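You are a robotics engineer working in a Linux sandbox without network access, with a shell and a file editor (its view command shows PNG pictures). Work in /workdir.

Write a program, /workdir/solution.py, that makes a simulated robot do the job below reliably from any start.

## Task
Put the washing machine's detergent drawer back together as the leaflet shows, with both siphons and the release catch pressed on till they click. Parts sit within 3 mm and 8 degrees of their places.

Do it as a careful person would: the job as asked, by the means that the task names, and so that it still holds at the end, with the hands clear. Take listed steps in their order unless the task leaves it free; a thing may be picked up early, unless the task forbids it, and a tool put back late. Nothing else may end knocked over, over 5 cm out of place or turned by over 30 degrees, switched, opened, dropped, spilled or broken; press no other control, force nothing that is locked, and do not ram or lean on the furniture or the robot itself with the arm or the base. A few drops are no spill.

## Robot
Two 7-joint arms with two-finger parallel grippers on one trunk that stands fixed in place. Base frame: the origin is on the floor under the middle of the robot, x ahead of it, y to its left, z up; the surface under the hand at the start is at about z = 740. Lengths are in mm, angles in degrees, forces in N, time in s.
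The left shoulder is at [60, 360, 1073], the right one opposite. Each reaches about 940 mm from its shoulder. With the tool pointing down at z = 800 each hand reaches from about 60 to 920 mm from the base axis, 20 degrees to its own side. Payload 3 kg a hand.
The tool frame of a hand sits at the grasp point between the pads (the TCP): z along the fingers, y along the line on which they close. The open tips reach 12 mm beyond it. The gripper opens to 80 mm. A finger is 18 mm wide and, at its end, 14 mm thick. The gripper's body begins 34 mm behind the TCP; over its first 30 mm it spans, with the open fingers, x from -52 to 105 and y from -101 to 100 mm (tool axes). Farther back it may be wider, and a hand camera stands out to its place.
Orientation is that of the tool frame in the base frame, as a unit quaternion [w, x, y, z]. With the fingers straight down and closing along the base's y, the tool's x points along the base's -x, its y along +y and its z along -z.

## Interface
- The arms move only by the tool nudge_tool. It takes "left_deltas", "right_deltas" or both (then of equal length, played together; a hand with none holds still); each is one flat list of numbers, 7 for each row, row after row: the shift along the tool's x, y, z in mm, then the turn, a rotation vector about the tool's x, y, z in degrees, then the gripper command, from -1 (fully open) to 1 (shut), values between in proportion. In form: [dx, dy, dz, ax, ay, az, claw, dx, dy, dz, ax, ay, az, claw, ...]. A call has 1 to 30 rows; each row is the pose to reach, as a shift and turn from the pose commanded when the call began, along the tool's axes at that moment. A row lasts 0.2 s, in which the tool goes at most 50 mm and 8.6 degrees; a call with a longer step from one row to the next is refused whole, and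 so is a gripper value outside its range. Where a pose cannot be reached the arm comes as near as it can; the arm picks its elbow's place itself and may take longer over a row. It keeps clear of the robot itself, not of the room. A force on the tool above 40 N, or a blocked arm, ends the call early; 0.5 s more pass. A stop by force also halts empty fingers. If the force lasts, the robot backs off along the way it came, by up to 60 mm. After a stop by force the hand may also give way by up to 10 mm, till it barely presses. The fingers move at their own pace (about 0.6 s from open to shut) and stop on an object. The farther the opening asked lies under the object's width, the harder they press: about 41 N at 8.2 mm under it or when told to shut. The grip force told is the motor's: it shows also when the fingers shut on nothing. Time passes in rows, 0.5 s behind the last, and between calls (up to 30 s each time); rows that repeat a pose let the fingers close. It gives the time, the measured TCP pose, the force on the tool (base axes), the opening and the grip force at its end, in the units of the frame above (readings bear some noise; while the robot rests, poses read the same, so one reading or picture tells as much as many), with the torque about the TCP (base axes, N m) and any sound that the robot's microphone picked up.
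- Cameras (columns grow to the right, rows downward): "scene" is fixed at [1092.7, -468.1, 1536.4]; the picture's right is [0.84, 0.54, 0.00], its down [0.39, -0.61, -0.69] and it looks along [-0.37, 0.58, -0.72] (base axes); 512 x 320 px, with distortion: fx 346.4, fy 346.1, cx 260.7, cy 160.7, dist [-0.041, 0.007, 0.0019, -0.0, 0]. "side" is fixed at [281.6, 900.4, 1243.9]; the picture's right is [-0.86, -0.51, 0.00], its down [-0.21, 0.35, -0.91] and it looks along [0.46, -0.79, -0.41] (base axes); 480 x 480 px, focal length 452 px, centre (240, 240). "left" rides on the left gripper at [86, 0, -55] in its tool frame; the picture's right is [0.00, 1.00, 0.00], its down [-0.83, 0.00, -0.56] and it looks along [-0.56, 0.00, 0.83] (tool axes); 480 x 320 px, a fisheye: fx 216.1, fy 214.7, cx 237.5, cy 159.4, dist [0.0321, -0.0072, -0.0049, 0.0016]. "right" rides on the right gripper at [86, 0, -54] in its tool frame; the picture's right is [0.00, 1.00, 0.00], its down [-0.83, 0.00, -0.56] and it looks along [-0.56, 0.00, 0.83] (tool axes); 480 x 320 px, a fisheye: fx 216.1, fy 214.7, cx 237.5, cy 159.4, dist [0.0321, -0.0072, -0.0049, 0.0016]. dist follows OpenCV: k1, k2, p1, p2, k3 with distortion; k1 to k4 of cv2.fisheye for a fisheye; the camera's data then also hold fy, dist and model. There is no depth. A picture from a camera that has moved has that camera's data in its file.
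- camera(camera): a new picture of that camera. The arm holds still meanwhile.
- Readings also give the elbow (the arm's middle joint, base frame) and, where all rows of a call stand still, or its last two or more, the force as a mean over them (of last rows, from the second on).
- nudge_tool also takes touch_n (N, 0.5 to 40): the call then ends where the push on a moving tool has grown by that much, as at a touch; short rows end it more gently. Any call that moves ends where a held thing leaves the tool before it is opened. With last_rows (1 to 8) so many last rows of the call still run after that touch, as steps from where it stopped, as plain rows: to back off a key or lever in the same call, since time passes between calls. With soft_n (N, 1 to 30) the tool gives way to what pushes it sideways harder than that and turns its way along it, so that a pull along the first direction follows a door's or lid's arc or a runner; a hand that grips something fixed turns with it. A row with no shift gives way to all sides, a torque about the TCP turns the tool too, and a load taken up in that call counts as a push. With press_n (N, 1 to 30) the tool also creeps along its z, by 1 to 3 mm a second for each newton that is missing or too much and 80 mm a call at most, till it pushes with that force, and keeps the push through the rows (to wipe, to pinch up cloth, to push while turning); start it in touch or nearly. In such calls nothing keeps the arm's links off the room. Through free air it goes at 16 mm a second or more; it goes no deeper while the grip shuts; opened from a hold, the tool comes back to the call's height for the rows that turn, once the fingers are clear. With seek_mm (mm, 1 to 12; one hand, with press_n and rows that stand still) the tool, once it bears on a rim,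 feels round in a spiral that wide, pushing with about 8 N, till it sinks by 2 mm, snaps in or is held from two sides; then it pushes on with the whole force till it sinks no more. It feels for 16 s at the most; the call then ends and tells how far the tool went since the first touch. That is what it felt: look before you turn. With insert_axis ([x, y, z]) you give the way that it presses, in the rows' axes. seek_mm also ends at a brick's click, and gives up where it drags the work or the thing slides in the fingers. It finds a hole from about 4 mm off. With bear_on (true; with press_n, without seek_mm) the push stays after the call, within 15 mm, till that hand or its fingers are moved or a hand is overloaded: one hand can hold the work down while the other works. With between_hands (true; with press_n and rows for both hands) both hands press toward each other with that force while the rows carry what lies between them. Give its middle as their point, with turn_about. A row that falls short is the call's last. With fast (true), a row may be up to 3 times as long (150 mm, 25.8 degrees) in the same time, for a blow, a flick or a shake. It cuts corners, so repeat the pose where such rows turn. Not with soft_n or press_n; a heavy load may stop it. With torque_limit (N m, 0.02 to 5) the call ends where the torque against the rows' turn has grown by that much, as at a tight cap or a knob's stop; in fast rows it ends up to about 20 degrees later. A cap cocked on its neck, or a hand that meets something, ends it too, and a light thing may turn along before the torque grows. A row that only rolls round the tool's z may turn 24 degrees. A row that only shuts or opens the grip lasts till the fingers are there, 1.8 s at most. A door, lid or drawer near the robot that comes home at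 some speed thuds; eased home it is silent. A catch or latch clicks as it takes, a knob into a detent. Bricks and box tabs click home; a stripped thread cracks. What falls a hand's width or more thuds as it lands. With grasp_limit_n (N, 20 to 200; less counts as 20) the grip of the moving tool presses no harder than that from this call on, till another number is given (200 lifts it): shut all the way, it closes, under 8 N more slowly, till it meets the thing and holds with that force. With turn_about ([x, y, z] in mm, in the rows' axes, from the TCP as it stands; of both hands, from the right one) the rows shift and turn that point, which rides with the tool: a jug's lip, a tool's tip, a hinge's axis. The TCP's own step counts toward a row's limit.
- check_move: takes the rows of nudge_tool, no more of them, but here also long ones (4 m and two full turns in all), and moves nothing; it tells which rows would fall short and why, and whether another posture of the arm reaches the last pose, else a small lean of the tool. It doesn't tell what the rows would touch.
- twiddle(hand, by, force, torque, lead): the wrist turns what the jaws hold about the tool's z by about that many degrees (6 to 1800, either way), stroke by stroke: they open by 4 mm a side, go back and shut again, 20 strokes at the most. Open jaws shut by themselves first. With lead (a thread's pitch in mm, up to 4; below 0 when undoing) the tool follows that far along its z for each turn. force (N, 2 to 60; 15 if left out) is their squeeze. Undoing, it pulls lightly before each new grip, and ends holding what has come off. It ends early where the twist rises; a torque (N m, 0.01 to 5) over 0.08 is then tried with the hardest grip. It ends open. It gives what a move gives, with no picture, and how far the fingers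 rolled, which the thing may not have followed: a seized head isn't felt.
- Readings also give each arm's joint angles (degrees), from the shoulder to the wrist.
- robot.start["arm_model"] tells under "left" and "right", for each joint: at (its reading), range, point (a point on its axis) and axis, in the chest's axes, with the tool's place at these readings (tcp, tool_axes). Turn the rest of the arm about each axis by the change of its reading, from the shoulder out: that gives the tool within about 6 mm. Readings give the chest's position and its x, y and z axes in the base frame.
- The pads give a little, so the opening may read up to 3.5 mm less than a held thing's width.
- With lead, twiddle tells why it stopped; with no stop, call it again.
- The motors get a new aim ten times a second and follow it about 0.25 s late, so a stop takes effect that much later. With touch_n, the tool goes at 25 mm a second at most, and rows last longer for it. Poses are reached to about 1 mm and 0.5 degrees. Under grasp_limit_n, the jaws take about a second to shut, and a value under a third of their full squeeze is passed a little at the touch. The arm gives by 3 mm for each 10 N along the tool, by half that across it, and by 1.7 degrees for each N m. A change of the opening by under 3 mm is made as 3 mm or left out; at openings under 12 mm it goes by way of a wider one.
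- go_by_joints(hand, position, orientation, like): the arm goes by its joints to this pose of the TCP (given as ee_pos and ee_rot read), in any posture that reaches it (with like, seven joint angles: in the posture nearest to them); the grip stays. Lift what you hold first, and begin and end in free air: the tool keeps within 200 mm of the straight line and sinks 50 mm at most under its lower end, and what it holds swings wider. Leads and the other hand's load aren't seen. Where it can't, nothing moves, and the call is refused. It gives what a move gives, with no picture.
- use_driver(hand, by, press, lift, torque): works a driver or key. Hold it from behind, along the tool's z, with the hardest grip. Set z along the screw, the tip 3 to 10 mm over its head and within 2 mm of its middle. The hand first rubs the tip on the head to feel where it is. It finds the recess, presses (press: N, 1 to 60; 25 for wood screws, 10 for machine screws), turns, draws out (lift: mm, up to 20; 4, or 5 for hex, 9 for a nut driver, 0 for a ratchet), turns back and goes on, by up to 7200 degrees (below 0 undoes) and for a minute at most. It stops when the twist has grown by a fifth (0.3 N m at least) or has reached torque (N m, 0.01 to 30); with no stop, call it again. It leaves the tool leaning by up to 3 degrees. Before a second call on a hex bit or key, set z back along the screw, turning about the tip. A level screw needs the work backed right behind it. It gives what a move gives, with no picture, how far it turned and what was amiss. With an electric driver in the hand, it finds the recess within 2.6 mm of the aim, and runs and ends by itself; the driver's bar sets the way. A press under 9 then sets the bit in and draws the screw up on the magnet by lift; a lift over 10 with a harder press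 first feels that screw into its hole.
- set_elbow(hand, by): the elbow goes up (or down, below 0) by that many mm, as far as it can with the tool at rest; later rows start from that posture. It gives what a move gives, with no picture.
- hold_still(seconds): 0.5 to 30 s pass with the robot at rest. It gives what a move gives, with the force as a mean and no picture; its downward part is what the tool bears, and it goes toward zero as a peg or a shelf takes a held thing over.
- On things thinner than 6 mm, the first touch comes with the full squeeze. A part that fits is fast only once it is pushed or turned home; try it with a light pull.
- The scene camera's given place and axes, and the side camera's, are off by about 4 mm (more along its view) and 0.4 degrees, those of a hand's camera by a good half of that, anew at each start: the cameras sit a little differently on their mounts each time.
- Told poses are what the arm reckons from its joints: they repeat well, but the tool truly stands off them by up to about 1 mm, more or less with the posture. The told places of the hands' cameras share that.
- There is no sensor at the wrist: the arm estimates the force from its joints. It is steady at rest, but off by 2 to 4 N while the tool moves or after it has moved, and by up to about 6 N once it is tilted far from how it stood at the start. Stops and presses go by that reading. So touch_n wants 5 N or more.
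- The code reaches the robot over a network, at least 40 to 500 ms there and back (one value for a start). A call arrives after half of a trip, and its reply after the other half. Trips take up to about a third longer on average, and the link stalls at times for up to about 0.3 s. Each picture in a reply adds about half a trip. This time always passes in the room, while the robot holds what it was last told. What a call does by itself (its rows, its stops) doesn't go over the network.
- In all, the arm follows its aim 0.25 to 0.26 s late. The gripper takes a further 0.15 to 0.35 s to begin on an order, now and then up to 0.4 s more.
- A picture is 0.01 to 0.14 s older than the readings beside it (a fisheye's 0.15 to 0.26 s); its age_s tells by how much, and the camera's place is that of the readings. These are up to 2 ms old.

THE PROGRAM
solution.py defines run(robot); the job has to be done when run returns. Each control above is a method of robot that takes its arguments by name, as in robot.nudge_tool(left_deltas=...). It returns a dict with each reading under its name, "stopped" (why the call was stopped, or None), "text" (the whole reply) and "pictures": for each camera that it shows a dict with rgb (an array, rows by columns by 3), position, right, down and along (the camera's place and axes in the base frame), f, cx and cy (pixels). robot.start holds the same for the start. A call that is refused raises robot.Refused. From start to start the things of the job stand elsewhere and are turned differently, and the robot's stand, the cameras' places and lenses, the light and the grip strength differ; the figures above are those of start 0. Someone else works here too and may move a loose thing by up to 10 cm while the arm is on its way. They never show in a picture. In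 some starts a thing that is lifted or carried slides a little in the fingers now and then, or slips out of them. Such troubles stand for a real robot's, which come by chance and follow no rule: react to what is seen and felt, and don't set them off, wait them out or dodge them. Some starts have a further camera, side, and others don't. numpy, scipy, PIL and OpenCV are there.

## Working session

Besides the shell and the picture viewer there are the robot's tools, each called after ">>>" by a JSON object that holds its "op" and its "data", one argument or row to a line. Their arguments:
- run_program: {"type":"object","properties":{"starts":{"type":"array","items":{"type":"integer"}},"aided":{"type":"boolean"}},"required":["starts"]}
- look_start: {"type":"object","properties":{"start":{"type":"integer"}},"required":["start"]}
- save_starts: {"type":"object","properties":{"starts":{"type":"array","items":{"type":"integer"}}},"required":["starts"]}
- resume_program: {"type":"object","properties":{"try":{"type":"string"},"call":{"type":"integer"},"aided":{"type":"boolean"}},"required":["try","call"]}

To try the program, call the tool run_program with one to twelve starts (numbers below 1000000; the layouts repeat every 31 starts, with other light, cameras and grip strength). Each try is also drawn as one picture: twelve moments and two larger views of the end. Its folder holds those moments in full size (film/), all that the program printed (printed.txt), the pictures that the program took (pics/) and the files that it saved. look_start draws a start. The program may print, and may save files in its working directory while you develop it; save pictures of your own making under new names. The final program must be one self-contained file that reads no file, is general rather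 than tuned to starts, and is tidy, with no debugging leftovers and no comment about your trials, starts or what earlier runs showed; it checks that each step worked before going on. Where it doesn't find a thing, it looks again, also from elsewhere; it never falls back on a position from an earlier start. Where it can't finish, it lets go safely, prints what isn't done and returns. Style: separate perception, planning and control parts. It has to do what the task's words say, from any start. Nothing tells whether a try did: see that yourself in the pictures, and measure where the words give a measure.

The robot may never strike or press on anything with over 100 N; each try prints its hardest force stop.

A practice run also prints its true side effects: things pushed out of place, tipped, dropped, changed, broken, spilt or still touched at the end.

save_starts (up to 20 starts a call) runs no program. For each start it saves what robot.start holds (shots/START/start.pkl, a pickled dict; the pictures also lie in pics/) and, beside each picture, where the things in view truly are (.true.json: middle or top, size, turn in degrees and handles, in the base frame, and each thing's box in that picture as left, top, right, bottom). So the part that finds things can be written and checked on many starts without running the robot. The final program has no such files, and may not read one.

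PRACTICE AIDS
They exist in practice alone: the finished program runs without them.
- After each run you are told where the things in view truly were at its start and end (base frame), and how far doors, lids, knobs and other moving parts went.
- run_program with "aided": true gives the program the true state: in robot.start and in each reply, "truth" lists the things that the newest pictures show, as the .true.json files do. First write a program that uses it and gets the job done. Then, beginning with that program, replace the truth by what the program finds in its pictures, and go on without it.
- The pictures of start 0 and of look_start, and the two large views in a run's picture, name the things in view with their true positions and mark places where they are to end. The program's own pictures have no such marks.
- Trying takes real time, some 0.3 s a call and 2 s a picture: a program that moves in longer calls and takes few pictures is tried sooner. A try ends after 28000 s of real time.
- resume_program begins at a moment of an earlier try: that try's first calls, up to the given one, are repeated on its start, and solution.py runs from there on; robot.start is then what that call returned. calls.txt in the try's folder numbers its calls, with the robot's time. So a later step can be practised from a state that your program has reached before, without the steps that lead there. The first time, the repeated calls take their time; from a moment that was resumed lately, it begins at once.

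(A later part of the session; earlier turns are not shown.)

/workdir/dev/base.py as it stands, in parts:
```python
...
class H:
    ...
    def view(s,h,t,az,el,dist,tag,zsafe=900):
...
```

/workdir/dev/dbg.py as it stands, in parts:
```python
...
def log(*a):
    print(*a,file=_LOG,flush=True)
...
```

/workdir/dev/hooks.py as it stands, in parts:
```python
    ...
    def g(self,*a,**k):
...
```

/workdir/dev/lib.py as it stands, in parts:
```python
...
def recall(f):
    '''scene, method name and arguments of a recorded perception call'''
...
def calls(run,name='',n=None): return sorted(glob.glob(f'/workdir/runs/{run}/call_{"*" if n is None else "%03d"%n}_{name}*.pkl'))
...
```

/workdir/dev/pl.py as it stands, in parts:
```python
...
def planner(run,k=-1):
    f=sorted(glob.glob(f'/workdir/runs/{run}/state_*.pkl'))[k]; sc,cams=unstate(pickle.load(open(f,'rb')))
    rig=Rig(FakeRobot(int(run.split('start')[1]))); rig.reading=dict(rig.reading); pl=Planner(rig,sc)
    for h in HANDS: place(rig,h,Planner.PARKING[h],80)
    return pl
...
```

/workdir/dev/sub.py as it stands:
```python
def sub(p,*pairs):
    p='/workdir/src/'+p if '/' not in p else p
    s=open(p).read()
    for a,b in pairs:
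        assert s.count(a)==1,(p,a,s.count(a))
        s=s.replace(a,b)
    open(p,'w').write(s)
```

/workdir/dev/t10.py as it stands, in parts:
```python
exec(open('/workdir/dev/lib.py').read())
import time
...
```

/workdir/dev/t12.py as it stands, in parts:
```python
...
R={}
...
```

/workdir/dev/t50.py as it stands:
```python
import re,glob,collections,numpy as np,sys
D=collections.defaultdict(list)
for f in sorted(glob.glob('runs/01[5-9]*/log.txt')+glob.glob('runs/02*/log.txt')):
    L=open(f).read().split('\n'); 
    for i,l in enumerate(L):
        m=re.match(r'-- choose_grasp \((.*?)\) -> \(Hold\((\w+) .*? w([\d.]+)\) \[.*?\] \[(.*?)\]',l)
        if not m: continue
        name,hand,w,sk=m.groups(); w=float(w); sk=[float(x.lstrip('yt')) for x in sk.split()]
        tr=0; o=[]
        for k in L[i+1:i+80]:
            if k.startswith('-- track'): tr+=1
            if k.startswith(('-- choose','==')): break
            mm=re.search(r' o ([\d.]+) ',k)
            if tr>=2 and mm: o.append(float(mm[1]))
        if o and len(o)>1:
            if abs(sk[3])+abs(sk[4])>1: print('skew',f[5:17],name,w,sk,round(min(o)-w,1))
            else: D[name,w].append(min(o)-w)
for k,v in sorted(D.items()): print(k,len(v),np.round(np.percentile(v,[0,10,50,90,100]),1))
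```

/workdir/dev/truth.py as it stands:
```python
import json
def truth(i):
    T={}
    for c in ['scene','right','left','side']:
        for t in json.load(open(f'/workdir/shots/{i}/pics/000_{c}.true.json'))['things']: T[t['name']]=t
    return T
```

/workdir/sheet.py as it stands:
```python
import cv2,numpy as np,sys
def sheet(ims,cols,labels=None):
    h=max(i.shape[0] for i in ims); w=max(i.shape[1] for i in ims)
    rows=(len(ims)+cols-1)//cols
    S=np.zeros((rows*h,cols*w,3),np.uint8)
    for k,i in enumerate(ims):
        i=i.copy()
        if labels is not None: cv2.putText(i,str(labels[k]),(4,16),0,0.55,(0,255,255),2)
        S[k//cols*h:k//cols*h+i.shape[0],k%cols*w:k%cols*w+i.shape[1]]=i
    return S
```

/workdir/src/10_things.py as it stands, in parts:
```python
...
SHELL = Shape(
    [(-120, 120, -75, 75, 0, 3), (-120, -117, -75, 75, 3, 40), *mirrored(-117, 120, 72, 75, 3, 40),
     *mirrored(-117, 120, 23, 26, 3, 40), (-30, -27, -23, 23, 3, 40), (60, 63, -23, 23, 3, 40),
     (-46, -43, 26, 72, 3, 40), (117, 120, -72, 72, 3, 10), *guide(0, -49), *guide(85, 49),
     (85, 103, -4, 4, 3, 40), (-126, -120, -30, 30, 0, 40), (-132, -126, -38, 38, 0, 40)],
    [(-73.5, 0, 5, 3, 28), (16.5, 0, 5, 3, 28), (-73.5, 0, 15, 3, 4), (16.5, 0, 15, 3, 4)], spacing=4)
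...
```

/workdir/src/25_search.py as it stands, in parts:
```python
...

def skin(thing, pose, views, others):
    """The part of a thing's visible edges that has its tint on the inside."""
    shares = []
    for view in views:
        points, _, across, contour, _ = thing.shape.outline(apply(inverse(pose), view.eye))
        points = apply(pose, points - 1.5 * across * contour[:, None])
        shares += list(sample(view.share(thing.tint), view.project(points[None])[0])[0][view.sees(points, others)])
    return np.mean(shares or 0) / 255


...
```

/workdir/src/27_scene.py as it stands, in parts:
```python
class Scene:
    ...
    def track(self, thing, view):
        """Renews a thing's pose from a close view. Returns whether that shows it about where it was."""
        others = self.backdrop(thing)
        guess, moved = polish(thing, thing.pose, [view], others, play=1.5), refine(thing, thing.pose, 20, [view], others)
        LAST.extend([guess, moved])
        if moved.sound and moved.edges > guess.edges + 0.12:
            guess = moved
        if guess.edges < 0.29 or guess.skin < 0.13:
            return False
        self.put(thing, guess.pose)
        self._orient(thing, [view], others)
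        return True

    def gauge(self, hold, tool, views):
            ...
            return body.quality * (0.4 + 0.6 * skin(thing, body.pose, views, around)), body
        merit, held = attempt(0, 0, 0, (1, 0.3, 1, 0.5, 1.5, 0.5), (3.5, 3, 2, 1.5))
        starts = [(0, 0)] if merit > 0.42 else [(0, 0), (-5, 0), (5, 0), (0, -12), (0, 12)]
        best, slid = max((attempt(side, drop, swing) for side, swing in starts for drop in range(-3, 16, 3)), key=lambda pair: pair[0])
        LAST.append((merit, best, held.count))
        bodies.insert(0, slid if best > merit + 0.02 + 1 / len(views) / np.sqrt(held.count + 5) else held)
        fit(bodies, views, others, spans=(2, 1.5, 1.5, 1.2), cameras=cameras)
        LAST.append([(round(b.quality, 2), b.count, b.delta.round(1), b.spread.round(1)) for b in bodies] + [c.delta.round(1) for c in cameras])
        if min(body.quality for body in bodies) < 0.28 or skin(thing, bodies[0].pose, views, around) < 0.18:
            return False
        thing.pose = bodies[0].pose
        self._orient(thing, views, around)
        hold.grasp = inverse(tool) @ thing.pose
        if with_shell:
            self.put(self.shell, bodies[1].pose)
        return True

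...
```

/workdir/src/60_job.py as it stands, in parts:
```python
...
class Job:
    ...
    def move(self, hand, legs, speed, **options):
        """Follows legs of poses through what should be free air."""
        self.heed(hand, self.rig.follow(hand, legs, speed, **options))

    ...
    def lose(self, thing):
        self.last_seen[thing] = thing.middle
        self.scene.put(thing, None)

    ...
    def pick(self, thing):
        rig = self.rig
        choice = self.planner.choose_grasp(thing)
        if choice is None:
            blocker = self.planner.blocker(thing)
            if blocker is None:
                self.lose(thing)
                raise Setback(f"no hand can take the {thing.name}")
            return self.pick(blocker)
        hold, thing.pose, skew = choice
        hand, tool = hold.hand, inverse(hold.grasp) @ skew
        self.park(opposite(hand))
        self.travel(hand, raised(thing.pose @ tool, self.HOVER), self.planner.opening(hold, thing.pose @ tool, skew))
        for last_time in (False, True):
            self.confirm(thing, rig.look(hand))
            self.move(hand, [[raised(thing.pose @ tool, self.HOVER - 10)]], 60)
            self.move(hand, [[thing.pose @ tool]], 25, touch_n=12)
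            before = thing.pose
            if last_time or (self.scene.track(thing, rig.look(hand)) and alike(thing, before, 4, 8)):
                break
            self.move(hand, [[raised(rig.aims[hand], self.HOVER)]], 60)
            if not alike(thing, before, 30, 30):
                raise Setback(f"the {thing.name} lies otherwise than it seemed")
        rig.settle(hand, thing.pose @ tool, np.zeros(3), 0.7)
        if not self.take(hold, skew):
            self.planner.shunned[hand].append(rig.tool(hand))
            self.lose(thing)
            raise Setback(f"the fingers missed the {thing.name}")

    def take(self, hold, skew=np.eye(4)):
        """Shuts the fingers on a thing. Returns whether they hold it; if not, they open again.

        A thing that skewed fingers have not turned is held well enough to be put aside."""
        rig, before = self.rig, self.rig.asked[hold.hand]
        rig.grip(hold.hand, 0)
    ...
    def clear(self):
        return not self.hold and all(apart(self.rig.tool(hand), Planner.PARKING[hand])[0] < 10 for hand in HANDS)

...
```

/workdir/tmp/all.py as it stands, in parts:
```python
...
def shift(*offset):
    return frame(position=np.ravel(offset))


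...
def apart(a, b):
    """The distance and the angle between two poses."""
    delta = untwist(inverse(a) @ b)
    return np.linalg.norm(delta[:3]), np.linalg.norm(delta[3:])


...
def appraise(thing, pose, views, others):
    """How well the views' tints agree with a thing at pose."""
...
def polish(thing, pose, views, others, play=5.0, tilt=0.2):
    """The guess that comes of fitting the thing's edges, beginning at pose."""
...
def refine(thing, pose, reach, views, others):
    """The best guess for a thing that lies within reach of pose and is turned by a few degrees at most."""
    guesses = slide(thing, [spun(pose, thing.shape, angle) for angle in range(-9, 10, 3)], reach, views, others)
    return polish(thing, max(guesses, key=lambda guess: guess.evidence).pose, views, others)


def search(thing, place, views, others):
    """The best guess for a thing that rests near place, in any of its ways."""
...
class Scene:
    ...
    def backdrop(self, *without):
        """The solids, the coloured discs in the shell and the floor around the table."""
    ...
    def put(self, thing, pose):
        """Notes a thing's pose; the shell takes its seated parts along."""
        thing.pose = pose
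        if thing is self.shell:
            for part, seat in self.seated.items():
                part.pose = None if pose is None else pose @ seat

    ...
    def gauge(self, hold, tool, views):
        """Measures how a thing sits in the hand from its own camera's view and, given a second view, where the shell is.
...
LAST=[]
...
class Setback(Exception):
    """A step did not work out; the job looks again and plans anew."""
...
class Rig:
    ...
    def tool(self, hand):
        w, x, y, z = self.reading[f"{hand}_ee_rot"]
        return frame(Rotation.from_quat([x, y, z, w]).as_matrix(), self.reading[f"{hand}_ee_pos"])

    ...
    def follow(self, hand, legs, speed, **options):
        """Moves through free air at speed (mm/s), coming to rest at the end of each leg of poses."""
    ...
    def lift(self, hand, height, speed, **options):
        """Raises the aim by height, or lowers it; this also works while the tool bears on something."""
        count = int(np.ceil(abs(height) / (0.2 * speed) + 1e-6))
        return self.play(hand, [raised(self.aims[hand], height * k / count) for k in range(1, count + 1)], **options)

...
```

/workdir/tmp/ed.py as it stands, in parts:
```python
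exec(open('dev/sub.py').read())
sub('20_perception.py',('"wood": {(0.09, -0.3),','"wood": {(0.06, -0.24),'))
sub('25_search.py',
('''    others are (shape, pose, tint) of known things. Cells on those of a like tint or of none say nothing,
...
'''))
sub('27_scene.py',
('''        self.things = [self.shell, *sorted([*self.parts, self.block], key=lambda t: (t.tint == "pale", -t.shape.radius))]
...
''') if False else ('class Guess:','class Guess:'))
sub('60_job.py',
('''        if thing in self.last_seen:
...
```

>>> {"op": "run_program", "data": {
  "starts": [131,133,135,137,139,141],
  "aided": true
}}

```text
start 131: the program ran to its end; ended at 833 s after 493 calls; force stops 0; side effects: none; picture: runs/021_start131/film.png
truly, at the start (base frame, mm): detergent drawer shell middle [605.0, 23.0, 760.0], turned 145.0 degrees; liquid gate middle [781.0, -328.0, 774.0], turned -78.0 degrees; fluff sieve middle [795.0, -397.0, 774.0], turned -78.0 degrees; tab basket middle [593.0, -284.0, 767.0], turned -61.0 degrees; siphon cover middle [731.0, 408.0, 750.0], turned 110.0 degrees; front panel middle [539.0, 310.0, 773.0], turned 51.0 degrees; blue siphon middle [793.0, 125.0, 749.0], turned 166.0 degrees; green siphon middle [903.0, -418.0, 749.0], turned -124.0 degrees; release catch middle [867.0, -40.0, 751.0], turned 46.0 degrees; slotted block middle [788.0, -363.0, 750.0], turned -78.0 degrees
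truly, at the end (base frame, mm): detergent drawer shell middle [526.0, 61.0, 760.0], turned 176.0 degrees; liquid gate middle [524.0, 110.0, 772.0], turned -4.0 degrees; fluff sieve middle [432.0, 18.0, 772.0], turned -4.0 degrees; tab basket middle [598.0, 5.0, 771.0], turned -4.0 degrees; siphon cover middle [548.0, 59.0, 784.0], turned -4.0 degrees; front panel middle [656.0, 51.0, 774.0], turned 176.0 degrees; blue siphon middle [594.0, 56.0, 759.0], turned -161.0 degrees; green siphon middle [504.0, 62.0, 759.0], turned 27.0 degrees; release catch middle [427.0, 68.0, 779.0], turned 176.0 degrees
The drawer is put together.

start 133: the program ran to its end; ended at 963 s after 514 calls; force stops 0; side effects: none; picture: runs/021_start133/film.png
truly, at the start (base frame, mm): detergent drawer shell middle [696.0, 2.0, 760.0], turned 171.0 degrees; liquid gate middle [823.0, -169.0, 774.0], turned -126.0 degrees; fluff sieve middle [781.0, -225.0, 774.0], turned -126.0 degrees; tab basket middle [692.0, -341.0, 767.0], turned -64.0 degrees; siphon cover middle [807.0, 326.0, 750.0], turned 65.0 degrees; front panel middle [811.0, 160.0, 773.0], turned 96.0 degrees; blue siphon middle [680.0, 240.0, 749.0], turned -43.0 degrees; green siphon middle [864.0, 11.0, 749.0], turned -53.0 degrees; release catch middle [642.0, -144.0, 751.0], turned 92.0 degrees; slotted block middle [802.0, -197.0, 750.0], turned -126.0 degrees
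truly, at the end (base frame, mm): detergent drawer shell middle [526.0, 23.0, 760.0], turned -160.0 degrees; liquid gate middle [504.0, 67.0, 772.0], turned -160.0 degrees; fluff sieve middle [458.0, -55.0, 772.0], turned -159.0 degrees; tab basket middle [613.0, 4.0, 771.0], turned 21.0 degrees; siphon cover middle [547.0, 31.0, 784.0], turned 20.0 degrees; front panel middle [648.0, 69.0, 774.0], turned -160.0 degrees; blue siphon middle [589.0, 47.0, 759.0], turned 43.0 degrees; release catch middle [432.0, -11.0, 779.0], turned 19.0 degrees
The drawer is put together.

start 135: the program ran to its end; ended at 1018 s after 549 calls; force stops 0; side effects: none; picture: runs/021_start135/film.png
truly, at the start (base frame, mm): detergent drawer shell middle [797.0, -75.0, 760.0], turned 171.0 degrees; liquid gate middle [767.0, -230.0, 774.0], turned -81.0 degrees; fluff sieve middle [778.0, -299.0, 774.0], turned -81.0 degrees; tab basket middle [595.0, -163.0, 767.0], turned -145.0 degrees; siphon cover middle [656.0, 179.0, 750.0], turned -64.0 degrees; front panel middle [833.0, 295.0, 773.0], turned -138.0 degrees; blue siphon middle [585.0, 301.0, 749.0], turned -144.0 degrees; green siphon middle [667.0, -397.0, 749.0], turned 14.0 degrees; release catch middle [775.0, -383.0, 751.0], turned 165.0 degrees; slotted block middle [772.0, -264.0, 750.0], turned -81.0 degrees
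truly, at the end (base frame, mm): detergent drawer shell middle [521.0, 36.0, 760.0], turned 96.0 degrees; liquid gate middle [570.0, 48.0, 772.0], turned -84.0 degrees; fluff sieve middle [463.0, 121.0, 773.0], turned 97.0 degrees; tab basket middle [481.0, -45.0, 771.0], turned -84.0 degrees; siphon cover middle [524.0, 14.0, 784.0], turned 96.0 degrees; front panel middle [535.0, -93.0, 774.0], turned 96.0 degrees; blue siphon middle [529.0, -31.0, 759.0], turned -114.0 degrees; green siphon middle [519.0, 58.0, 759.0], turned -106.0 degrees; release catch middle [511.0, 135.0, 779.0], turned 96.0 degrees
The drawer is put together.

start 137: the program ran to its end; ended at 694 s after 420 calls; force stops 0; side effects: none; picture: runs/021_start137/film.png
truly, at the start (base frame, mm): detergent drawer shell middle [583.0, 23.0, 760.0], turned -149.0 degrees; liquid gate middle [833.0, -31.0, 774.0], turned -62.0 degrees; fluff sieve middle [866.0, -93.0, 774.0], turned -62.0 degrees; tab basket middle [692.0, -351.0, 767.0], turned -61.0 degrees; siphon cover middle [849.0, 422.0, 750.0], turned 118.0 degrees; front panel middle [580.0, 315.0, 773.0], turned -20.0 degrees; blue siphon middle [785.0, 136.0, 749.0], turned -9.0 degrees; green siphon middle [530.0, -147.0, 749.0], turned 38.0 degrees; release catch middle [699.0, -178.0, 751.0], turned -77.0 degrees
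truly, at the end (base frame, mm): detergent drawer shell middle [526.0, 41.0, 760.0], turned -164.0 degrees; liquid gate middle [507.0, 87.0, 772.0], turned 16.0 degrees; fluff sieve middle [453.0, -32.0, 772.0], turned 16.0 degrees; tab basket middle [613.0, 16.0, 771.0], turned 17.0 degrees; siphon cover middle [548.0, 48.0, 784.0], turned 16.0 degrees; front panel middle [651.0, 78.0, 774.0], turned -164.0 degrees; blue siphon middle [591.0, 60.0, 759.0], turned 39.0 degrees; release catch middle [430.0, 13.0, 779.0], turned -163.0 degrees
The drawer is put together.

start 139: the program ran to its end; ended at 776 s after 447 calls; force stops 0; side effects: none; picture: runs/021_start139/film.png
truly, at the start (base frame, mm): detergent drawer shell middle [774.0, -16.0, 760.0], turned -89.0 degrees; liquid gate middle [782.0, -204.0, 774.0], turned -80.0 degrees; fluff sieve middle [794.0, -273.0, 774.0], turned -80.0 degrees; tab basket middle [817.0, -400.0, 767.0], turned -51.0 degrees; siphon cover middle [833.0, 308.0, 750.0], turned 85.0 degrees; front panel middle [676.0, 360.0, 773.0], turned 108.0 degrees; blue siphon middle [666.0, 233.0, 749.0], turned -20.0 degrees; green siphon middle [710.0, 149.0, 749.0], turned 85.0 degrees; release catch middle [588.0, -153.0, 751.0], turned 2.0 degrees; slotted block middle [788.0, -239.0, 750.0], turned -80.0 degrees
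truly, at the end (base frame, mm): detergent drawer shell middle [515.0, 67.0, 760.0], turned -59.0 degrees; liquid gate middle [476.0, 37.0, 772.0], turned -59.0 degrees; fluff sieve middle [604.0, 15.0, 773.0], turned -59.0 degrees; tab basket middle [518.0, 156.0, 771.0], turned -59.0 degrees; siphon cover middle [503.0, 86.0, 784.0], turned 122.0 degrees; front panel middle [448.0, 179.0, 774.0], turned -59.0 degrees; blue siphon middle [480.0, 125.0, 759.0], turned 8.0 degrees; green siphon middle [527.0, 48.0, 759.0], turned -80.0 degrees; release catch middle [567.0, -18.0, 779.0], turned 121.0 degrees
The drawer is put together.

start 141: the program ran to its end; ended at 917 s after 469 calls; force stops 0; side effects: none; picture: runs/021_start141/film.png
truly, at the start (base frame, mm): detergent drawer shell middle [637.0, -117.0, 760.0], turned -20.0 degrees; liquid gate middle [786.0, -315.0, 774.0], turned -89.0 degrees; fluff sieve middle [787.0, -385.0, 774.0], turned -89.0 degrees; tab basket middle [896.0, -389.0, 767.0], turned 3.0 degrees; siphon cover middle [688.0, 112.0, 750.0], turned -13.0 degrees; front panel middle [682.0, 208.0, 773.0], turned -83.0 degrees; blue siphon middle [730.0, 351.0, 749.0], turned 57.0 degrees; green siphon middle [692.0, -323.0, 749.0], turned -168.0 degrees; release catch middle [853.0, -170.0, 751.0], turned 155.0 degrees; slotted block middle [787.0, -350.0, 750.0], turned -89.0 degrees
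truly, at the end (base frame, mm): detergent drawer shell middle [574.0, -98.0, 760.0], turned -35.0 degrees; liquid gate middle [550.0, -142.0, 772.0], turned -35.0 degrees; fluff sieve middle [676.0, -110.0, 773.0], turned -35.0 degrees; tab basket middle [540.0, -15.0, 771.0], turned 145.0 degrees; siphon cover middle [555.0, -85.0, 784.0], turned -35.0 degrees; front panel middle [467.0, -24.0, 774.0], turned -35.0 degrees; blue siphon middle [518.0, -59.0, 759.0], turned -15.0 degrees; green siphon middle [592.0, -111.0, 759.0], turned -12.0 degrees; release catch middle [655.0, -156.0, 779.0], turned -36.0 degrees
The drawer is put together.
```

```bash
cd /workdir; ./sb 021; python dev/t50.py | grep "skew 021" | cut -c6-110
```

```text
021_start131: ## SKEW blue siphon 0 12;## SKEW green siphon 0 24;cover is not where it was;## SKEW gate 0 36;## SKEW basket 0 24
021_start133: right hand was stopped: stopped in row 8 (right hand): the force on th;left hand was stopped: stopped in row 9 (left hand): the force on the ;fingers missed the shell;## SKEW blue siphon 0 24;2 cover slipped out of the fingers;## SKEW release catch 0 -36;## SKEW gate 0 24;## SKEW basket 0 12
021_start135: ## SKEW blue siphon 0 -24;## SKEW green siphon 0 -24;cover is not where it was;## SKEW release catch 0 -36;release catch is not where it was;## SKEW gate 0 24;## SKEW basket 0 -24;basket slipped out of the fingers
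021_start137: ## SKEW blue siphon 0 24;## SKEW green siphon 0 12;## SKEW release catch 0 -24;## SKEW gate 0 36;## SKEW basket 0 -24
021_start139: shell is not where it was;## SKEW blue siphon 0 24;## SKEW green siphon 0 -24;## SKEW release catch 0 -24;## SKEW gate 0 12;## SKEW basket 0 -36
021_start141: ## SKEW blue siphon 0 12;## SKEW green siphon 0 24;## SKEW gate 0 24;## SKEW basket 0 -24;basket is not where it was
021_start131 blue siphon 19.0 [0.0, 0.0, 0.0, -11.8, 2.1] -1.0
021_start131 green siphon 29.0 [0.0, 0.0, 0.0, -22.5, 8.2] 2.6
021_start131 gate 12.0 [0.0, 0.0, 0.0, -36.0, 0.0] -0.8
021_start133 blue siphon 19.0 [0.0, 0.0, 0.0, -24.0, 0.0] -1.5
021_start133 basket 12.0 [0.0, 0.0, 0.0, -12.0, 0.0] -0.8
021_start135 green siphon 19.0 [0.0, 0.0, 0.0, 24.0, 0.0] -1.0
021_start135 gate 12.0 [0.0, 0.0, 0.0, -24.0, 0.0] -0.7
021_start137 blue siphon 19.0 [0.0, 0.0, 0.0, -24.0, 0.0] -1.0
021_start137 green siphon 19.0 [0.0, 0.0, 0.0, -12.0, 0.0] -0.6
021_start137 release catch 26.0 [0.0, 0.0, 0.0, 24.0, 0.0] -0.8
021_start137 gate 12.0 [0.0, 0.0, 0.0, -33.6, 12.1] -0.5
021_start139 green siphon 19.0 [0.0, 0.0, 0.0, 24.0, 0.0] -1.0
021_start139 gate 12.0 [0.0, 0.0, 0.0, -12.0, 0.0] -0.7
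021_start141 blue siphon 19.0 [0.0, 0.0, 0.0, -12.0, 0.0] -1.0
021_start141 gate 12.0 [0.0, 0.0, 0.0, -24.0, 0.0] -0.8
```

```bash
cd /workdir && W=250 ./lg 021_start133 | grep -v "doubts\|sightings" | sed -n '/== advance (shell)/,/== advance (blue/p' | head -36; echo; W=200 ./lg 021_start135 | grep -v "doubts\|sightings" | sed -n '/SKEW release/,/== insert/p' | head -30
```

```text
== advance (shell)
== pick (shell)
-- choose_grasp (shell) -> (Hold(right shell w3) [689.3 1.9 740.3 y171.1 t0.3] [0.0 0.0 0.0 y0.0 t0.0])
-- track (shell v10) -> True (<1087 c0.26 e0.30 s0.49> <5959 c0.40 e0.18 s0.56>) [689.0 1.6 739.9 y171.0 t0.3] err [ 31.03 -55.28 -0.15] tilt 0
!! SETBACK the right hand was stopped: stopped in row 8 (right hand): the force on the tool changed by as much as was asked; the commanded pose now lies on the row's line, as far along as the tool got
== advance (shell)
== pick (shell)
-- choose_grasp (shell) -> (Hold(left shell w3) [689.0 1.6 739.9 y171.0 t0.3] [0.0 0.0 0.0 y0.0 t0.0])
-- track (shell v11) -> True (<13162 c0.16 e0.36 s0.63> <19075 c0.56 e0.12 s0.69>) [688.9 0.6 739.4 y170.7 t0.2] err [ 30.85 -56.24 -0.63] tilt 0
!! SETBACK the left hand was stopped: stopped in row 9 (left hand): the force on the tool changed by as much as was asked; the commanded pose now lies on the row's line, as far along as the tool got
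== advance (shell)
== pick (shell)
-- choose_grasp (shell) -> (Hold(left shell w3) [688.9 0.6 739.4 y170.7 t0.2] [0.0 0.0 0.0 y0.0 t0.0])
-- track (shell v12) -> True (<16780 c-0.03 e0.39 s0.72> <22761 c0.55 e0.11 s0.75>) [688.6 0.5 739.8 y170.7 t0.3] err [ 29.49 -56.37 -0.2 ] tilt 0
-- track (shell v13) -> True (<15821 c0.06 e0.44 s0.81> <20535 c0.52 e0.10 s0.83>) [688.1 0.3 740.0 y170.7 t0.5] err [ 29.03 -56.47 0.01] tilt 0
!! SETBACK the fingers missed the shell
== advance (shell)
== find (shell)
-- locate (shell (v14 v15)) -> True (<25640 c0.80 e0.68 s0.88>) [658.5 55.7 739.7 y170.6 t0.2] err [-0.55 -1.31 -0.35] tilt 0
== pick (shell)
-- choose_grasp (shell) -> (Hold(left shell w3) [658.5 55.7 739.7 y170.6 t0.2] [0.0 0.0 0.0 y0.0 t0.0])
-- track (shell v16) -> True (<26048 c0.83 e0.78 s0.92> <26048 c0.83 e0.78 s0.92>) [658.6 55.2 739.7 y170.7 t0.1] err [-0.48 -1.76 -0.31] tilt 0
-- track (shell v17) -> True (<22169 c0.80 e0.73 s0.92> <22169 c0.80 e0.73 s0.92>) [658.7 55.3 739.7 y170.7 t0.1] err [-0.36 -1.65 -0.25] tilt 0
-- choose_way (Hold(left shell w3)) -> Way(1.1 [520.0 20.0 740.0 y-159.3 t0.0] False None)
== put_down ([520.0 20.0 740.0 y-159.3 t0.0])
-- gauge (Hold(left shell w3) (v18)) -> True ((0.69 0.69 630) ((0.72 631 [ 0.1 0. -0. -0. 0. -0.3] [0. 0.1 0.1 0. 0.1 0. ]))) [520.4 20.1 744.5 y-159.0 t0.4] err [-0.09 -0.81 -0.46] tilt 0
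-- track (shell v19) -> True (<26211 c0.88 e0.75 s0.93> <26211 c0.88 e0.75 s0.93>) [520.1 19.8 739.4 y-159.6 t0.0] err [-0.32 -1.1 -0.57] tilt 0
== advance (blue siphon)

## SKEW release catch 0 -36
-- track (release catch v62) -> True (<-328 c0.24 e0.52 s0.73> <-297 c0.24 e0.20 s0.39>) [775.8 -384.6 738.7 y-15.2 t0.1] err [ 0.76 -1.59 -1.32] tilt 0
-- track (release catch v63) -> True (<-125 c0.35 e0.46 s0.77> <-74 c0.36 e0.21 s0.53>) [775.4 -384.5 738.5 y-15.1 t0.1] err [ 0.43 -1.54 -1.53] tilt 0
-- choose_way (Hold(right release catch w43.1)) -> Way(8.1 [600.0 -360.0 740.0 y-150.0 t0.0] False None)
== put_down ([600.0 -360.0 740.0 y-150.0 t0.0])
-- gauge (Hold(right release catch w43.1) (v64)) -> True ((0.56 0.56 153) ((0.56 153 [-0.2 -0. -0.2 0. -0.7 -0.1] [0.7 0.1 0.6 0.4 0.5 0.4]))) [600.6 -359.9 757.8 y-149.7 t0.9] err [ 0.43 -0.88 -1.24]
-- track (release catch v65) -> False (<856 c0.65 e0.16 s0.64> <994 c0.77 e0.19 s0.76>) [600.0 -360.0 740.0 y-150.0 t0.0] err [-5. 0. 0.] tilt 0
!! SETBACK the release catch is not where it was
== advance (release catch)
== find (release catch)
-- scrutinise (release catch (v68 v69 v70)) -> True (<2060 c0.70 e0.49 s0.90> <2060 c0.70 e0.49 s0.90>) [605.8 -360.4 738.6 y-5.7 t0.0] err [ 0.83 -0.36 -1.44] tilt 0
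== pick (release catch)
-- choose_grasp (release catch) -> (Hold(right release catch w26) [605.8 -360.4 738.6 y-5.7 t0.0] [0.0 0.0 0.0 y0.0 t0.0])
-- track (release catch v71) -> True (<1239 c0.95 e0.74 s1.00> <1241 c0.95 e0.73 s1.00>) [606.4 -360.4 738.6 y-5.6 t0.0] err [ 1.4 -0.36 -1.43] tilt 0
-- track (release catch v72) -> True (<1632 c0.95 e0.68 s1.00> <1632 c0.95 e0.68 s1.00>) [606.9 -360.3 738.7 y-5.5 t0.1] err [ 1.86 -0.33 -1.32] tilt 0
-- choose_way (Hold(right release catch w26)) -> Way(0.5 [509.5 135.7 766.9 y95.8 t0.4] True None)
== insert ([509.5 135.7 766.9 y95.8 t0.4])
```

```bash
cd /workdir && cat > dev/t51.py <<'E'
import re,glob,collections,numpy as np
D=collections.defaultdict(list)
for f in sorted(glob.glob('runs/01[7-9]*/log.txt')+glob.glob('runs/02*/log.txt')):
    for l in open(f):
        m=re.match(r'-- track \((.*?) v(\d+)\) -> (\w+) \(<(\S+) c(\S+) e(\S+) s(\S+)> <(\S+) c(\S+) e(\S+) s(\S+)>',l)
        if m and m[3]=='True':
            a=[float(x) for x in m.groups()[3:]]; g=a[4:] if a[6]>a[2]+0.12 else a[:4]
            e=re.search(r'err \[(.*?)\]',l); e=np.linalg.norm([float(x) for x in e[1].split()]) if e else -1
            D[m[1]].append((g[1],g[2],g[3],e,f[5:17],m[2]))
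for k,v in D.items():
    A=np.array([x[:3] for x in v]); print(k,len(v),'c',np.percentile(A[:,0],[0,2,10,50]).round(2),'e',np.percentile(A[:,1],[0,2,10,50]).round(2),'s',np.percentile(A[:,2],[0,2,10]).round(2))
    print('   ',[(x[0],x[1],round(x[3]),x[4][1:3]+x[4][9:],x[5]) for x in sorted(v,key=lambda x:x[1]+0.3*x[0])[:5]])
E
python dev/t51.py
```

```text
shell 127 c [-0.03  0.21  0.51  0.74] e [0.3  0.42 0.64 0.73] s [0.49 0.59 0.66]
    [(0.26, 0.3, 63, '21133', '10'), (-0.03, 0.39, 64, '21133', '12'), (0.16, 0.36, 64, '21133', '11'), (0.06, 0.44, 63, '21133', '13'), (0.31, 0.6, -1, '19104', '11')]
blue siphon 360 c [0.   0.   0.   0.83] e [0.47 0.54 0.59 0.69] s [0.22 0.44 0.65]
    [(0.0, 0.47, 3, '18112', '23'), (0.0, 0.47, -1, '19100', '20'), (0.0, 0.51, -1, '20150', '20'), (0.0, 0.52, -1, '19100', '36'), (0.0, 0.52, 2, '21139', '23')]
green siphon 361 c [0.   0.   0.   0.83] e [0.3  0.47 0.56 0.65] s [0.24 0.55 0.77]
    [(0.0, 0.3, -1, '20142', '37'), (0.0, 0.42, -1, '20123', '33'), (0.0, 0.46, 3, '18111', '37'), (0.0, 0.46, 1, '18112', '36'), (0.0, 0.46, 2, '21133', '43')]
cover 92 c [0.67 0.76 0.83 0.88] e [0.46 0.52 0.56 0.67] s [0.61 0.73 0.81]
    [(0.87, 0.46, -1, '20142', '48'), (0.83, 0.5, -1, '20142', '49'), (0.9, 0.52, 0, '18121', '64'), (0.91, 0.53, 1, '18119', '57'), (0.89, 0.54, 0, '18111', '48')]
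release catch 132 c [-0.03  0.19  0.38  0.84] e [0.37 0.41 0.48 0.56] s [0.24 0.64 0.73]
    [(-0.03, 0.4, 13, '18116', '62'), (0.11, 0.37, -1, '19101', '55'), (0.35, 0.46, 2, '21135', '63'), (0.38, 0.47, 2, '18120', '57'), (0.32, 0.49, -1, '19106', '53')]
sieve 84 c [0.03 0.28 0.67 0.81] e [0.44 0.46 0.48 0.56] s [0.3  0.31 0.66]
    [(0.03, 0.53, 1, '21133', '85'), (0.08, 0.54, -1, '19102', '61'), (0.39, 0.52, 2, '21133', '84'), (0.47, 0.5, -1, '19102', '60'), (0.55, 0.48, -1, '19106', '61')]
gate 90 c [0.6  0.65 0.78 0.91] e [0.3  0.4  0.52 0.64] s [0.71 0.77 0.81]
    [(0.85, 0.3, -1, '20150', '93'), (0.85, 0.38, -1, '20150', '94'), (0.84, 0.4, -1, '20150', '96'), (0.8, 0.47, 1, '21133', '93'), (0.65, 0.54, -1, '19102', '69')]
basket 109 c [0.47 0.54 0.64 0.87] e [0.44 0.52 0.56 0.69] s [0.4  0.57 0.75]
    [(0.87, 0.44, 1, '18110', '81'), (0.58, 0.62, 1, '18114', '85'), (0.82, 0.55, -1, '20123', '85'), (0.92, 0.52, 1, '21135', '96'), (0.83, 0.55, 2, '18110', '85')]
front panel 90 c [-0.15  0.08  0.63  0.73] e [0.35 0.37 0.41 0.51] s [0.27 0.51 0.7 ]
    [(-0.11, 0.47, 1, '18121', '111'), (-0.15, 0.49, 2, '18121', '118'), (0.13, 0.44, -1, '1999/', '95'), (0.43, 0.4, 1, '18121', '110'), (0.64, 0.35, -1, '19103', '97')]
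```

```bash
cd /workdir && cat > dev/t52.py <<'E'
import re,glob,collections,numpy as np
D=collections.defaultdict(list); M=collections.defaultdict(list)
for f in sorted(glob.glob('runs/01[7-9]*/log.txt')+glob.glob('runs/02*/log.txt')):
    for l in open(f):
        m=re.match(r'-- gauge \(Hold\(\w+ (.*?) w.*?\(v(\d+) v\d+\)\) -> (\w+) \(\(.*?\) \(\((\S+) \d+ .*?\) \((\S+) (\d+) ',l)
        if m: D[m[1]].append((float(m[5]),float(m[4]),m[3],f[6:17],m[2]))
        m=re.match(r'-- misfit \((.*?) \(v(\d+).*\(\((\S+) \d+ \[.*?\) \((\S+) (\d+) \[',l)
        if m: M[m[1]].append((float(m[4]),float(m[3]),f[6:17],m[2]))
for k,v in D.items():
    A=np.array([x[:2] for x in v]); print(k,len(v),'shell',np.percentile(A[:,0],[0,2,10,50]).round(2),'part',np.percentile(A[:,1],[0,2,10,50]).round(2),sorted(v)[:2])
for k,v in M.items():
    A=np.array([x[:2] for x in v]); print('misfit',k,len(v),'shell',np.percentile(A[:,0],[0,2,10,50]).round(2),'part',np.percentile(A[:,1],[0,2,10,50]).round(2))
E
python dev/t52.py; grep -h "^-- misfit" runs/020_start150/log.txt | cut -c1-150
```

```text
green siphon 106 shell [0.58 0.59 0.62 0.69] part [0.38 0.41 0.49 0.61] [(0.58, 0.59, 'True', '17_start92/', '58'), (0.58, 0.6, 'True', '17_start92/', '56')]
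cover 113 shell [0.52 0.54 0.56 0.65] part [0.2  0.23 0.44 0.56] [(0.52, 0.45, 'True', '17_start95/', '62'), (0.53, 0.38, 'True', '17_start92/', '76')]
release catch 104 shell [0.51 0.53 0.58 0.65] part [0.33 0.38 0.45 0.54] [(0.51, 0.4, 'True', '20_start127', '50'), (0.51, 0.52, 'True', '20_start127', '52')]
sieve 96 shell [0.55 0.57 0.6  0.68] part [0.31 0.39 0.54 0.67] [(0.55, 0.44, 'True', '17_start88/', '119'), (0.55, 0.5, 'True', '17_start88/', '117')]
gate 96 shell [0.51 0.54 0.58 0.69] part [0.48 0.54 0.61 0.72] [(0.51, 0.78, 'True', '20_start127', '68'), (0.52, 0.77, 'True', '20_start127', '66')]
basket 103 shell [0.43 0.46 0.53 0.65] part [0.5  0.53 0.58 0.66] [(0.43, 0.53, 'True', '17_start94/', '228'), (0.45, 0.58, 'True', '19_start107', '93')]
front panel 102 shell [0.59 0.6  0.63 0.72] part [0.36 0.39 0.42 0.49] [(0.59, 0.36, 'True', '17_start92/', '156'), (0.59, 0.41, 'True', '17_start95/', '143')]
blue siphon 102 shell [0.54 0.58 0.63 0.68] part [0.26 0.4  0.45 0.6 ] [(0.54, 0.64, 'True', '18_start112', '30'), (0.55, 0.6, 'True', '18_start112', '28')]
misfit green siphon 53 shell [0.52 0.6  0.62 0.7 ] part [0.38 0.4  0.46 0.55]
misfit cover 53 shell [0.53 0.56 0.6  0.68] part [0.54 0.57 0.59 0.66]
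misfit release catch 52 shell [0.54 0.55 0.61 0.68] part [0.23 0.41 0.55 0.62]
misfit sieve 48 shell [0.54 0.54 0.63 0.7 ] part [0.31 0.31 0.38 0.47]
misfit gate 48 shell [0.56 0.6  0.62 0.71] part [0.44 0.45 0.48 0.57]
misfit basket 51 shell [0.51 0.55 0.59 0.68] part [0.47 0.51 0.53 0.6 ]
misfit front panel 51 shell [0.52 0.53 0.56 0.72] part [0.32 0.33 0.38 0.49]
misfit blue siphon 51 shell [0.57 0.61 0.63 0.7 ] part [0.42 0.42 0.47 0.53]
-- misfit (blue siphon (v29 v30)) -> (0.88 0.02) ((0.52 0.44 0.33 0.34 0.32 0.28 0.26 0.24) ((0.52 115 [-0.4 -0.3  0.7 -0.1  0.   0. ] [0.3 0.2 0.4 0.
-- misfit (green siphon (v46 v47)) -> (0.66 0.12) ((0.64 0.42 0.40 0.40 0.40 0.33 0.30 0.29) ((0.64 110 [-0.4  0.  -0.6 -0.1  0.  -0. ] [0.3 0.2 0.4 0
-- misfit (cover (v54 v55)) -> (0.31 0.23) ((0.75 0.52 0.23) ((0.75 558 [-0.1 -0.2  0.   0.2  0.3 -0.1] [0.1 0.1 0.2 0.2 0.3 0.1]) (0.74 1270 [-0.2 -0
-- misfit (release catch (v66 v67)) -> (1.22 0.72) ((0.60 0.34 0.33 0.22 0.16) ((0.60 274 [-0.1 -0.  -1.3  0.5 -0.1 -0.5] [0.2 0.2 0.3 0.6 0.8 0.5]) (
-- misfit (sieve (v74 v75)) -> (0.95 0.63) ((0.52 0.47 0.38 0.38 0.39 0.27 0.31 0.26 0.30 0.27 0.24 0.27) ((0.52 148 [-0.3 -0.5  0.6 -0.4 -0.2 -0.5] [
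-- misfit (gate (v105 v106)) -> (1.31 0.73) ((0.60 0.55 0.39 0.36 0.32 0.26 0.24 0.22 0.24 0.27 0.30 0.32) ((0.60 108 [-0.6 -0.5  0.6  0.2 -0.5 -0.4] 
-- misfit (basket (v113 v114)) -> (0.78 0.91) ((0.57 0.44 0.43 0.33 0.37 0.28 0.29 0.30 0.21 0.19 0.22 0.16) ((0.57 250 [ 0.   0.3 -0.9 -0.1 -0.8 -0. 
-- misfit (front panel (v121 v122)) -> (0.95 1.13) ((0.51 0.49 0.32 0.37 0.32 0.37 0.36 0.34 0.32 0.24 0.25 0.17) ((0.51 414 [-0.3  0.4  0.7  1.  -0.2
```

```bash
cd /workdir && cat > dev/t53.py <<'E'
exec(open('/workdir/dev/lib.py').read())
import random
fs=[f for r in glob.glob('runs/020_*')+glob.glob('runs/019_*') for f in calls(r.split('/')[1],'gauge')]
random.seed(1); random.shuffle(fs); rng=np.random.default_rng(0); R=[]; T=[]
for f in fs[:90]:
    sc,name,a=recall(f)
    if len(a[2])<2: continue
    p0=sc.shell.pose; g0=a[0].grasp.copy()
    for k in range(4):
        ang=rng.uniform(0,360); d=rng.uniform(20,100) if k>1 else 49+rng.normal(0,2)
        if k==1: ang=rng.choice([90,270])+rng.normal(0,25)
        if k==0: d=0
        if k==3: ang=rng.choice([0,180])+rng.normal(0,4)
        sc.put(sc.shell,p0@shift(d*np.cos(np.radians(ang)),d*np.sin(np.radians(ang)),0)); a[0].grasp=g0.copy()
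        for v in a[2]: v.own.delta=np.zeros(6)
        LAST.clear(); ok=sc.gauge(*a); q=LAST[-1][1][0]
        c=appraise(sc.shell,sc.shell.pose,a[2],sc.backdrop(sc.shell)).contrast
        (T if k==0 else R).append((q,c,ok,k,d,apart(p0,sc.shell.pose)[0]))
T=np.array(T,float);R=np.array(R,float)
print('true',np.percentile(T[:,:2],[0,5,50],axis=0).T)
for k in (1,2,3):
    S=R[R[:,3]==k]; print(k,len(S),'accepted',S[:,2].sum(),np.percentile(S[:,:2],[50,90,100],axis=0).T.ravel())
print(R[(R[:,0]>0.36)&(R[:,2]>0)][:20])
E
python dev/t53.py
```

```text
Traceback (most recent call last):
  File "/workdir/dev/t53.py", line 16, in <module>
    LAST.clear(); ok=sc.gauge(*a); q=LAST[-1][1][0]
                                     ~~~~~~~~~~~^^^
TypeError: 'int' object is not subscriptable
```

```bash
cd /workdir && sed -i 's/q=LAST\[-1\]\[1\]\[0\]/q=LAST[1][1][0]/' dev/t53.py && time python dev/t53.py
```

```text
true [[0.53 0.61 0.67]
 [0.46 0.53 0.7 ]]
1 60 accepted 22.0 [0.25 0.35 0.4  0.08 0.34 0.54]
2 60 accepted 5.0 [0.16 0.24 0.53 0.13 0.5  0.61]
3 60 accepted 39.0 [0.3  0.43 0.49 0.37 0.53 0.61]
[[ 0.39 -0.08  1.    1.   49.21 49.84]
 [ 0.48  0.61  1.    3.   22.27 23.57]
 [ 0.4   0.34  1.    3.   51.11 51.28]
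 [ 0.37  0.49  1.    3.   23.24 22.54]
 [ 0.4   0.29  1.    1.   49.22 48.41]
 [ 0.47  0.6   1.    3.   25.34 25.01]
 [ 0.42  0.47  1.    3.   26.29 25.89]
 [ 0.42  0.52  1.    2.   45.28 45.34]
 [ 0.4   0.6   1.    3.   20.51 17.37]
 [ 0.4   0.52  1.    3.   25.78 23.5 ]
 [ 0.43  0.24  1.    3.   56.83 57.26]
 [ 0.53  0.61  1.    2.   34.64 35.22]
 [ 0.49  0.43  1.    3.   43.51 42.08]
 [ 0.45  0.34  1.    3.   77.04 75.02]
 [ 0.44  0.44  1.    3.   40.49 39.16]
 [ 0.4   0.4   1.    3.   85.77 87.32]
 [ 0.37  0.34  1.    3.   79.86 80.37]
 [ 0.38  0.34  1.    1.   50.25 49.43]
 [ 0.43  0.49  1.    3.   55.83 55.93]
 [ 0.45  0.47  1.    3.   48.45 48.48]]
real	4m0.863s
user	4m0.155s
sys	0m0.611s
```

```bash
cd /workdir && python - <<'E'
exec(open('dev/sub.py').read())
sub('27_scene.py',
('''        """Renews a thing's pose from a close view. Returns whether that shows it about where it was."""
        others = self.backdrop(thing)
        guess, moved = polish(thing, thing.pose, [view], others, play=1.5), refine(thing, thing.pose, 20, [view], others)
''','''        """Renews a thing's pose from a close view. Returns whether that shows it about where it was.

        The shell's parallel walls fit some edges also where it isn't, so a better fit is sought farther around it."""
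        others = self.backdrop(thing)
        guess = polish(thing, thing.pose, [view], others, play=1.5)
        moved = refine(thing, thing.pose, 110 if thing is self.shell else 20, [view], others)
'''),
("if moved.sound and moved.edges > guess.edges + 0.12:","if moved.sound and moved.edges > guess.edges + 0.1:"))
E
cat > dev/t54.py <<'E'
exec(open('/workdir/dev/lib.py').read())
import random,time
fs=[f for r in glob.glob('runs/020_*')+glob.glob('runs/019_*') for f in calls(r.split('/')[1],'gauge')+calls(r.split('/')[1],'track')[:2]]
random.seed(1); random.shuffle(fs); rng=np.random.default_rng(0); R=[]; t0=time.time()
for f in fs[:130]:
    sc,name,a=recall(f)
    if name=='gauge' and len(a[2])<2 or name=='track' and a[0] is not sc.shell: continue
    v=a[2][1] if name=='gauge' else a[1]
    p0=sc.shell.pose
    for k in range(4):
        ang=rng.uniform(0,360); d=rng.uniform(20,100) if k>1 else 49+rng.normal(0,2)
        if k==1: ang=rng.choice([90,270])+rng.normal(0,25)
        if k==0: d=0
        if k==3: ang=rng.choice([0,180])+rng.normal(0,4)
        sc.put(sc.shell,p0@shift(d*np.cos(np.radians(ang)),d*np.sin(np.radians(ang)),0))
        LAST.clear(); ok=sc.track(sc.shell,v)
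        R.append((name=='track',k,ok,apart(p0,sc.shell.pose)[0],LAST[0].edges,LAST[1].edges,len(sc.seated),d))
R=np.array(R,float); print((time.time()-t0)/len(R))
for t in (1,0):
  for k in range(4):
    S=R[(R[:,1]==k)&(R[:,0]==t)]; print(t,k,len(S),'lost',(S[:,2]==0).sum(),'right',((S[:,2]>0)&(S[:,3]<8)).sum(),'wrong',((S[:,2]>0)&(S[:,3]>=8)).sum(),np.percentile(S[:,4],[0,50,100]))
print(R[(R[:,2]>0)&(R[:,3]>=8)][:16])
E
time python dev/t54.py
```

```text
0.22069759044832396
1 0 9 lost 0 right 9 wrong 0 [0.52 0.72 0.75]
1 1 9 lost 4 right 0 wrong 5 [0.14 0.27 0.44]
1 2 9 lost 6 right 0 wrong 3 [0.1  0.17 0.4 ]
1 3 9 lost 3 right 0 wrong 6 [0.15 0.28 0.48]
0 0 94 lost 0 right 94 wrong 0 [0.5  0.66 0.79]
0 1 94 lost 25 right 43 wrong 26 [0.09 0.25 0.52]
0 2 94 lost 28 right 45 wrong 21 [0.09 0.18 0.5 ]
0 3 94 lost 14 right 43 wrong 37 [0.04 0.31 0.6 ]
[[  0.     2.     1.    13.7    0.16   0.47   6.    43.98]
 [  0.     3.     1.    50.07   0.33   0.31   3.    51.11]
 [  0.     2.     1.    65.09   0.31   0.27   2.    65.72]
 [  0.     3.     1.    68.12   0.34   0.31   2.    67.54]
 [  0.     3.     1.    23.7    0.34   0.18   2.    24.69]
 [  0.     1.     1.    51.23   0.39   0.13   3.    49.1 ]
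 [  0.     2.     1.    39.18   0.15   0.33   3.    53.17]
 [  0.     2.     1.    32.95   0.18   0.34   1.    96.58]
 [  0.     3.     1.   100.04   0.31   0.23   1.    97.81]
 [  0.     1.     1.    49.8    0.4    0.31   0.    50.01]
 [  0.     3.     1.    25.34   0.43   0.17   7.    25.34]
 [  0.     1.     1.    48.28   0.39   0.39   7.    49.15]
 [  0.     3.     1.    68.54   0.5    0.5    7.    66.89]
 [  0.     1.     1.    50.06   0.46   0.13   3.    49.72]
 [  0.     3.     1.    68.28   0.31   0.31   3.    67.51]
 [  1.     1.     1.    49.57   0.44   0.2    0.    49.77]]
real	1m33.632s
user	1m32.974s
sys	0m0.552s
```

```bash
cd /workdir && python - <<'E'
exec(open('dev/sub.py').read())
sub('27_scene.py',
('''        """Renews a thing's pose from a close view. Returns whether that shows it about where it was.

        The shell's parallel walls fit some edges also where it isn't, so a better fit is sought farther around it."""
        others = self.backdrop(thing)
        guess = polish(thing, thing.pose, [view], others, play=1.5)
        moved = refine(thing, thing.pose, 110 if thing is self.shell else 20, [view], others)
''','''        """Renews a thing's pose from a close view. Returns whether that shows it about where it was."""
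        others = self.backdrop(thing)
        guess = polish(thing, thing.pose, [view], others, play=1.5)
        moved = refine(thing, thing.pose, 20, [view], others)
'''),
("if moved.sound and moved.edges > guess.edges + 0.1:","if moved.sound and moved.edges > guess.edges + 0.12:"),
("if guess.edges < 0.29 or guess.skin < 0.13:","if guess.edges < least_quality(thing.shape) or guess.skin < 0.13:"),
("        if min(body.quality for body in bodies) < 0.28 or skin(thing, bodies[0].pose, views, around) < 0.18:\n            return False\n",
 "        if any(body.quality < least_quality(body.shape) for body in bodies):\n            return False\n"
 "        if skin(thing, bodies[0].pose, views, around) < 0.18:\n            return False\n"))
sub('25_search.py',
('''def skin(thing, pose''','''def least_quality(shape):
    """The part of a shape's edges that a view has to confirm; the shell's parallel walls fit some also elsewhere."""
    return 0.41 if shape is SHELL else 0.28


def skin(thing, pose'''))
sub('60_job.py',
('''            self.move(hand, [[thing.pose @ tool]], 25, touch_n=12)
            before = thing.pose
''','''            if rig.follow(hand, [[thing.pose @ tool]], 25, touch_n=12):
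                self.miss(hand, thing)
            before = thing.pose
'''),
('''        if not self.take(hold, skew):
            self.planner.shunned[hand].append(rig.tool(hand))
            self.lose(thing)
            raise Setback(f"the fingers missed the {thing.name}")
''','''        if not self.take(hold, skew):
            self.miss(hand, thing)

    def miss(self, hand, thing):
        """Gives up a grasp that has failed, so that the thing is looked at anew and taken in another way."""
        self.planner.shunned[hand].append(self.rig.tool(hand))
        self.lose(thing)
        self.rig.lift(hand, 20, 40)
        raise Setback(f"the fingers missed the {thing.name}")
'''))
E
grep -h "stopped" runs/01[7-9]*/log.txt runs/02*/log.txt | grep -o "stopped.*" | sed 's/row [0-9]*/row N/; s/left\|right/H/g' | cut -c1-150 | sort | uniq -c | sort -rn | head
```

```text
     22 stopped in row N (H hand): it sank and bears again, or is held from two sides; the commanded pose is now the measured one
     19 stopped in row N (H hand): the held thing H the tool; the commanded pose is now the measured one
     18 stopped (H hand): the held thing H the tool; the commanded pose is now the measured one
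      4 stopped: stopped in row N (H hand): the force on the tool changed by as much as was asked; the commanded pose now lies on the row's line, as far along
      3 stopped in row N (H hand): the force on the tool changed by as much as was asked; the commanded pose now lies on the row's line, as far along as the t
```

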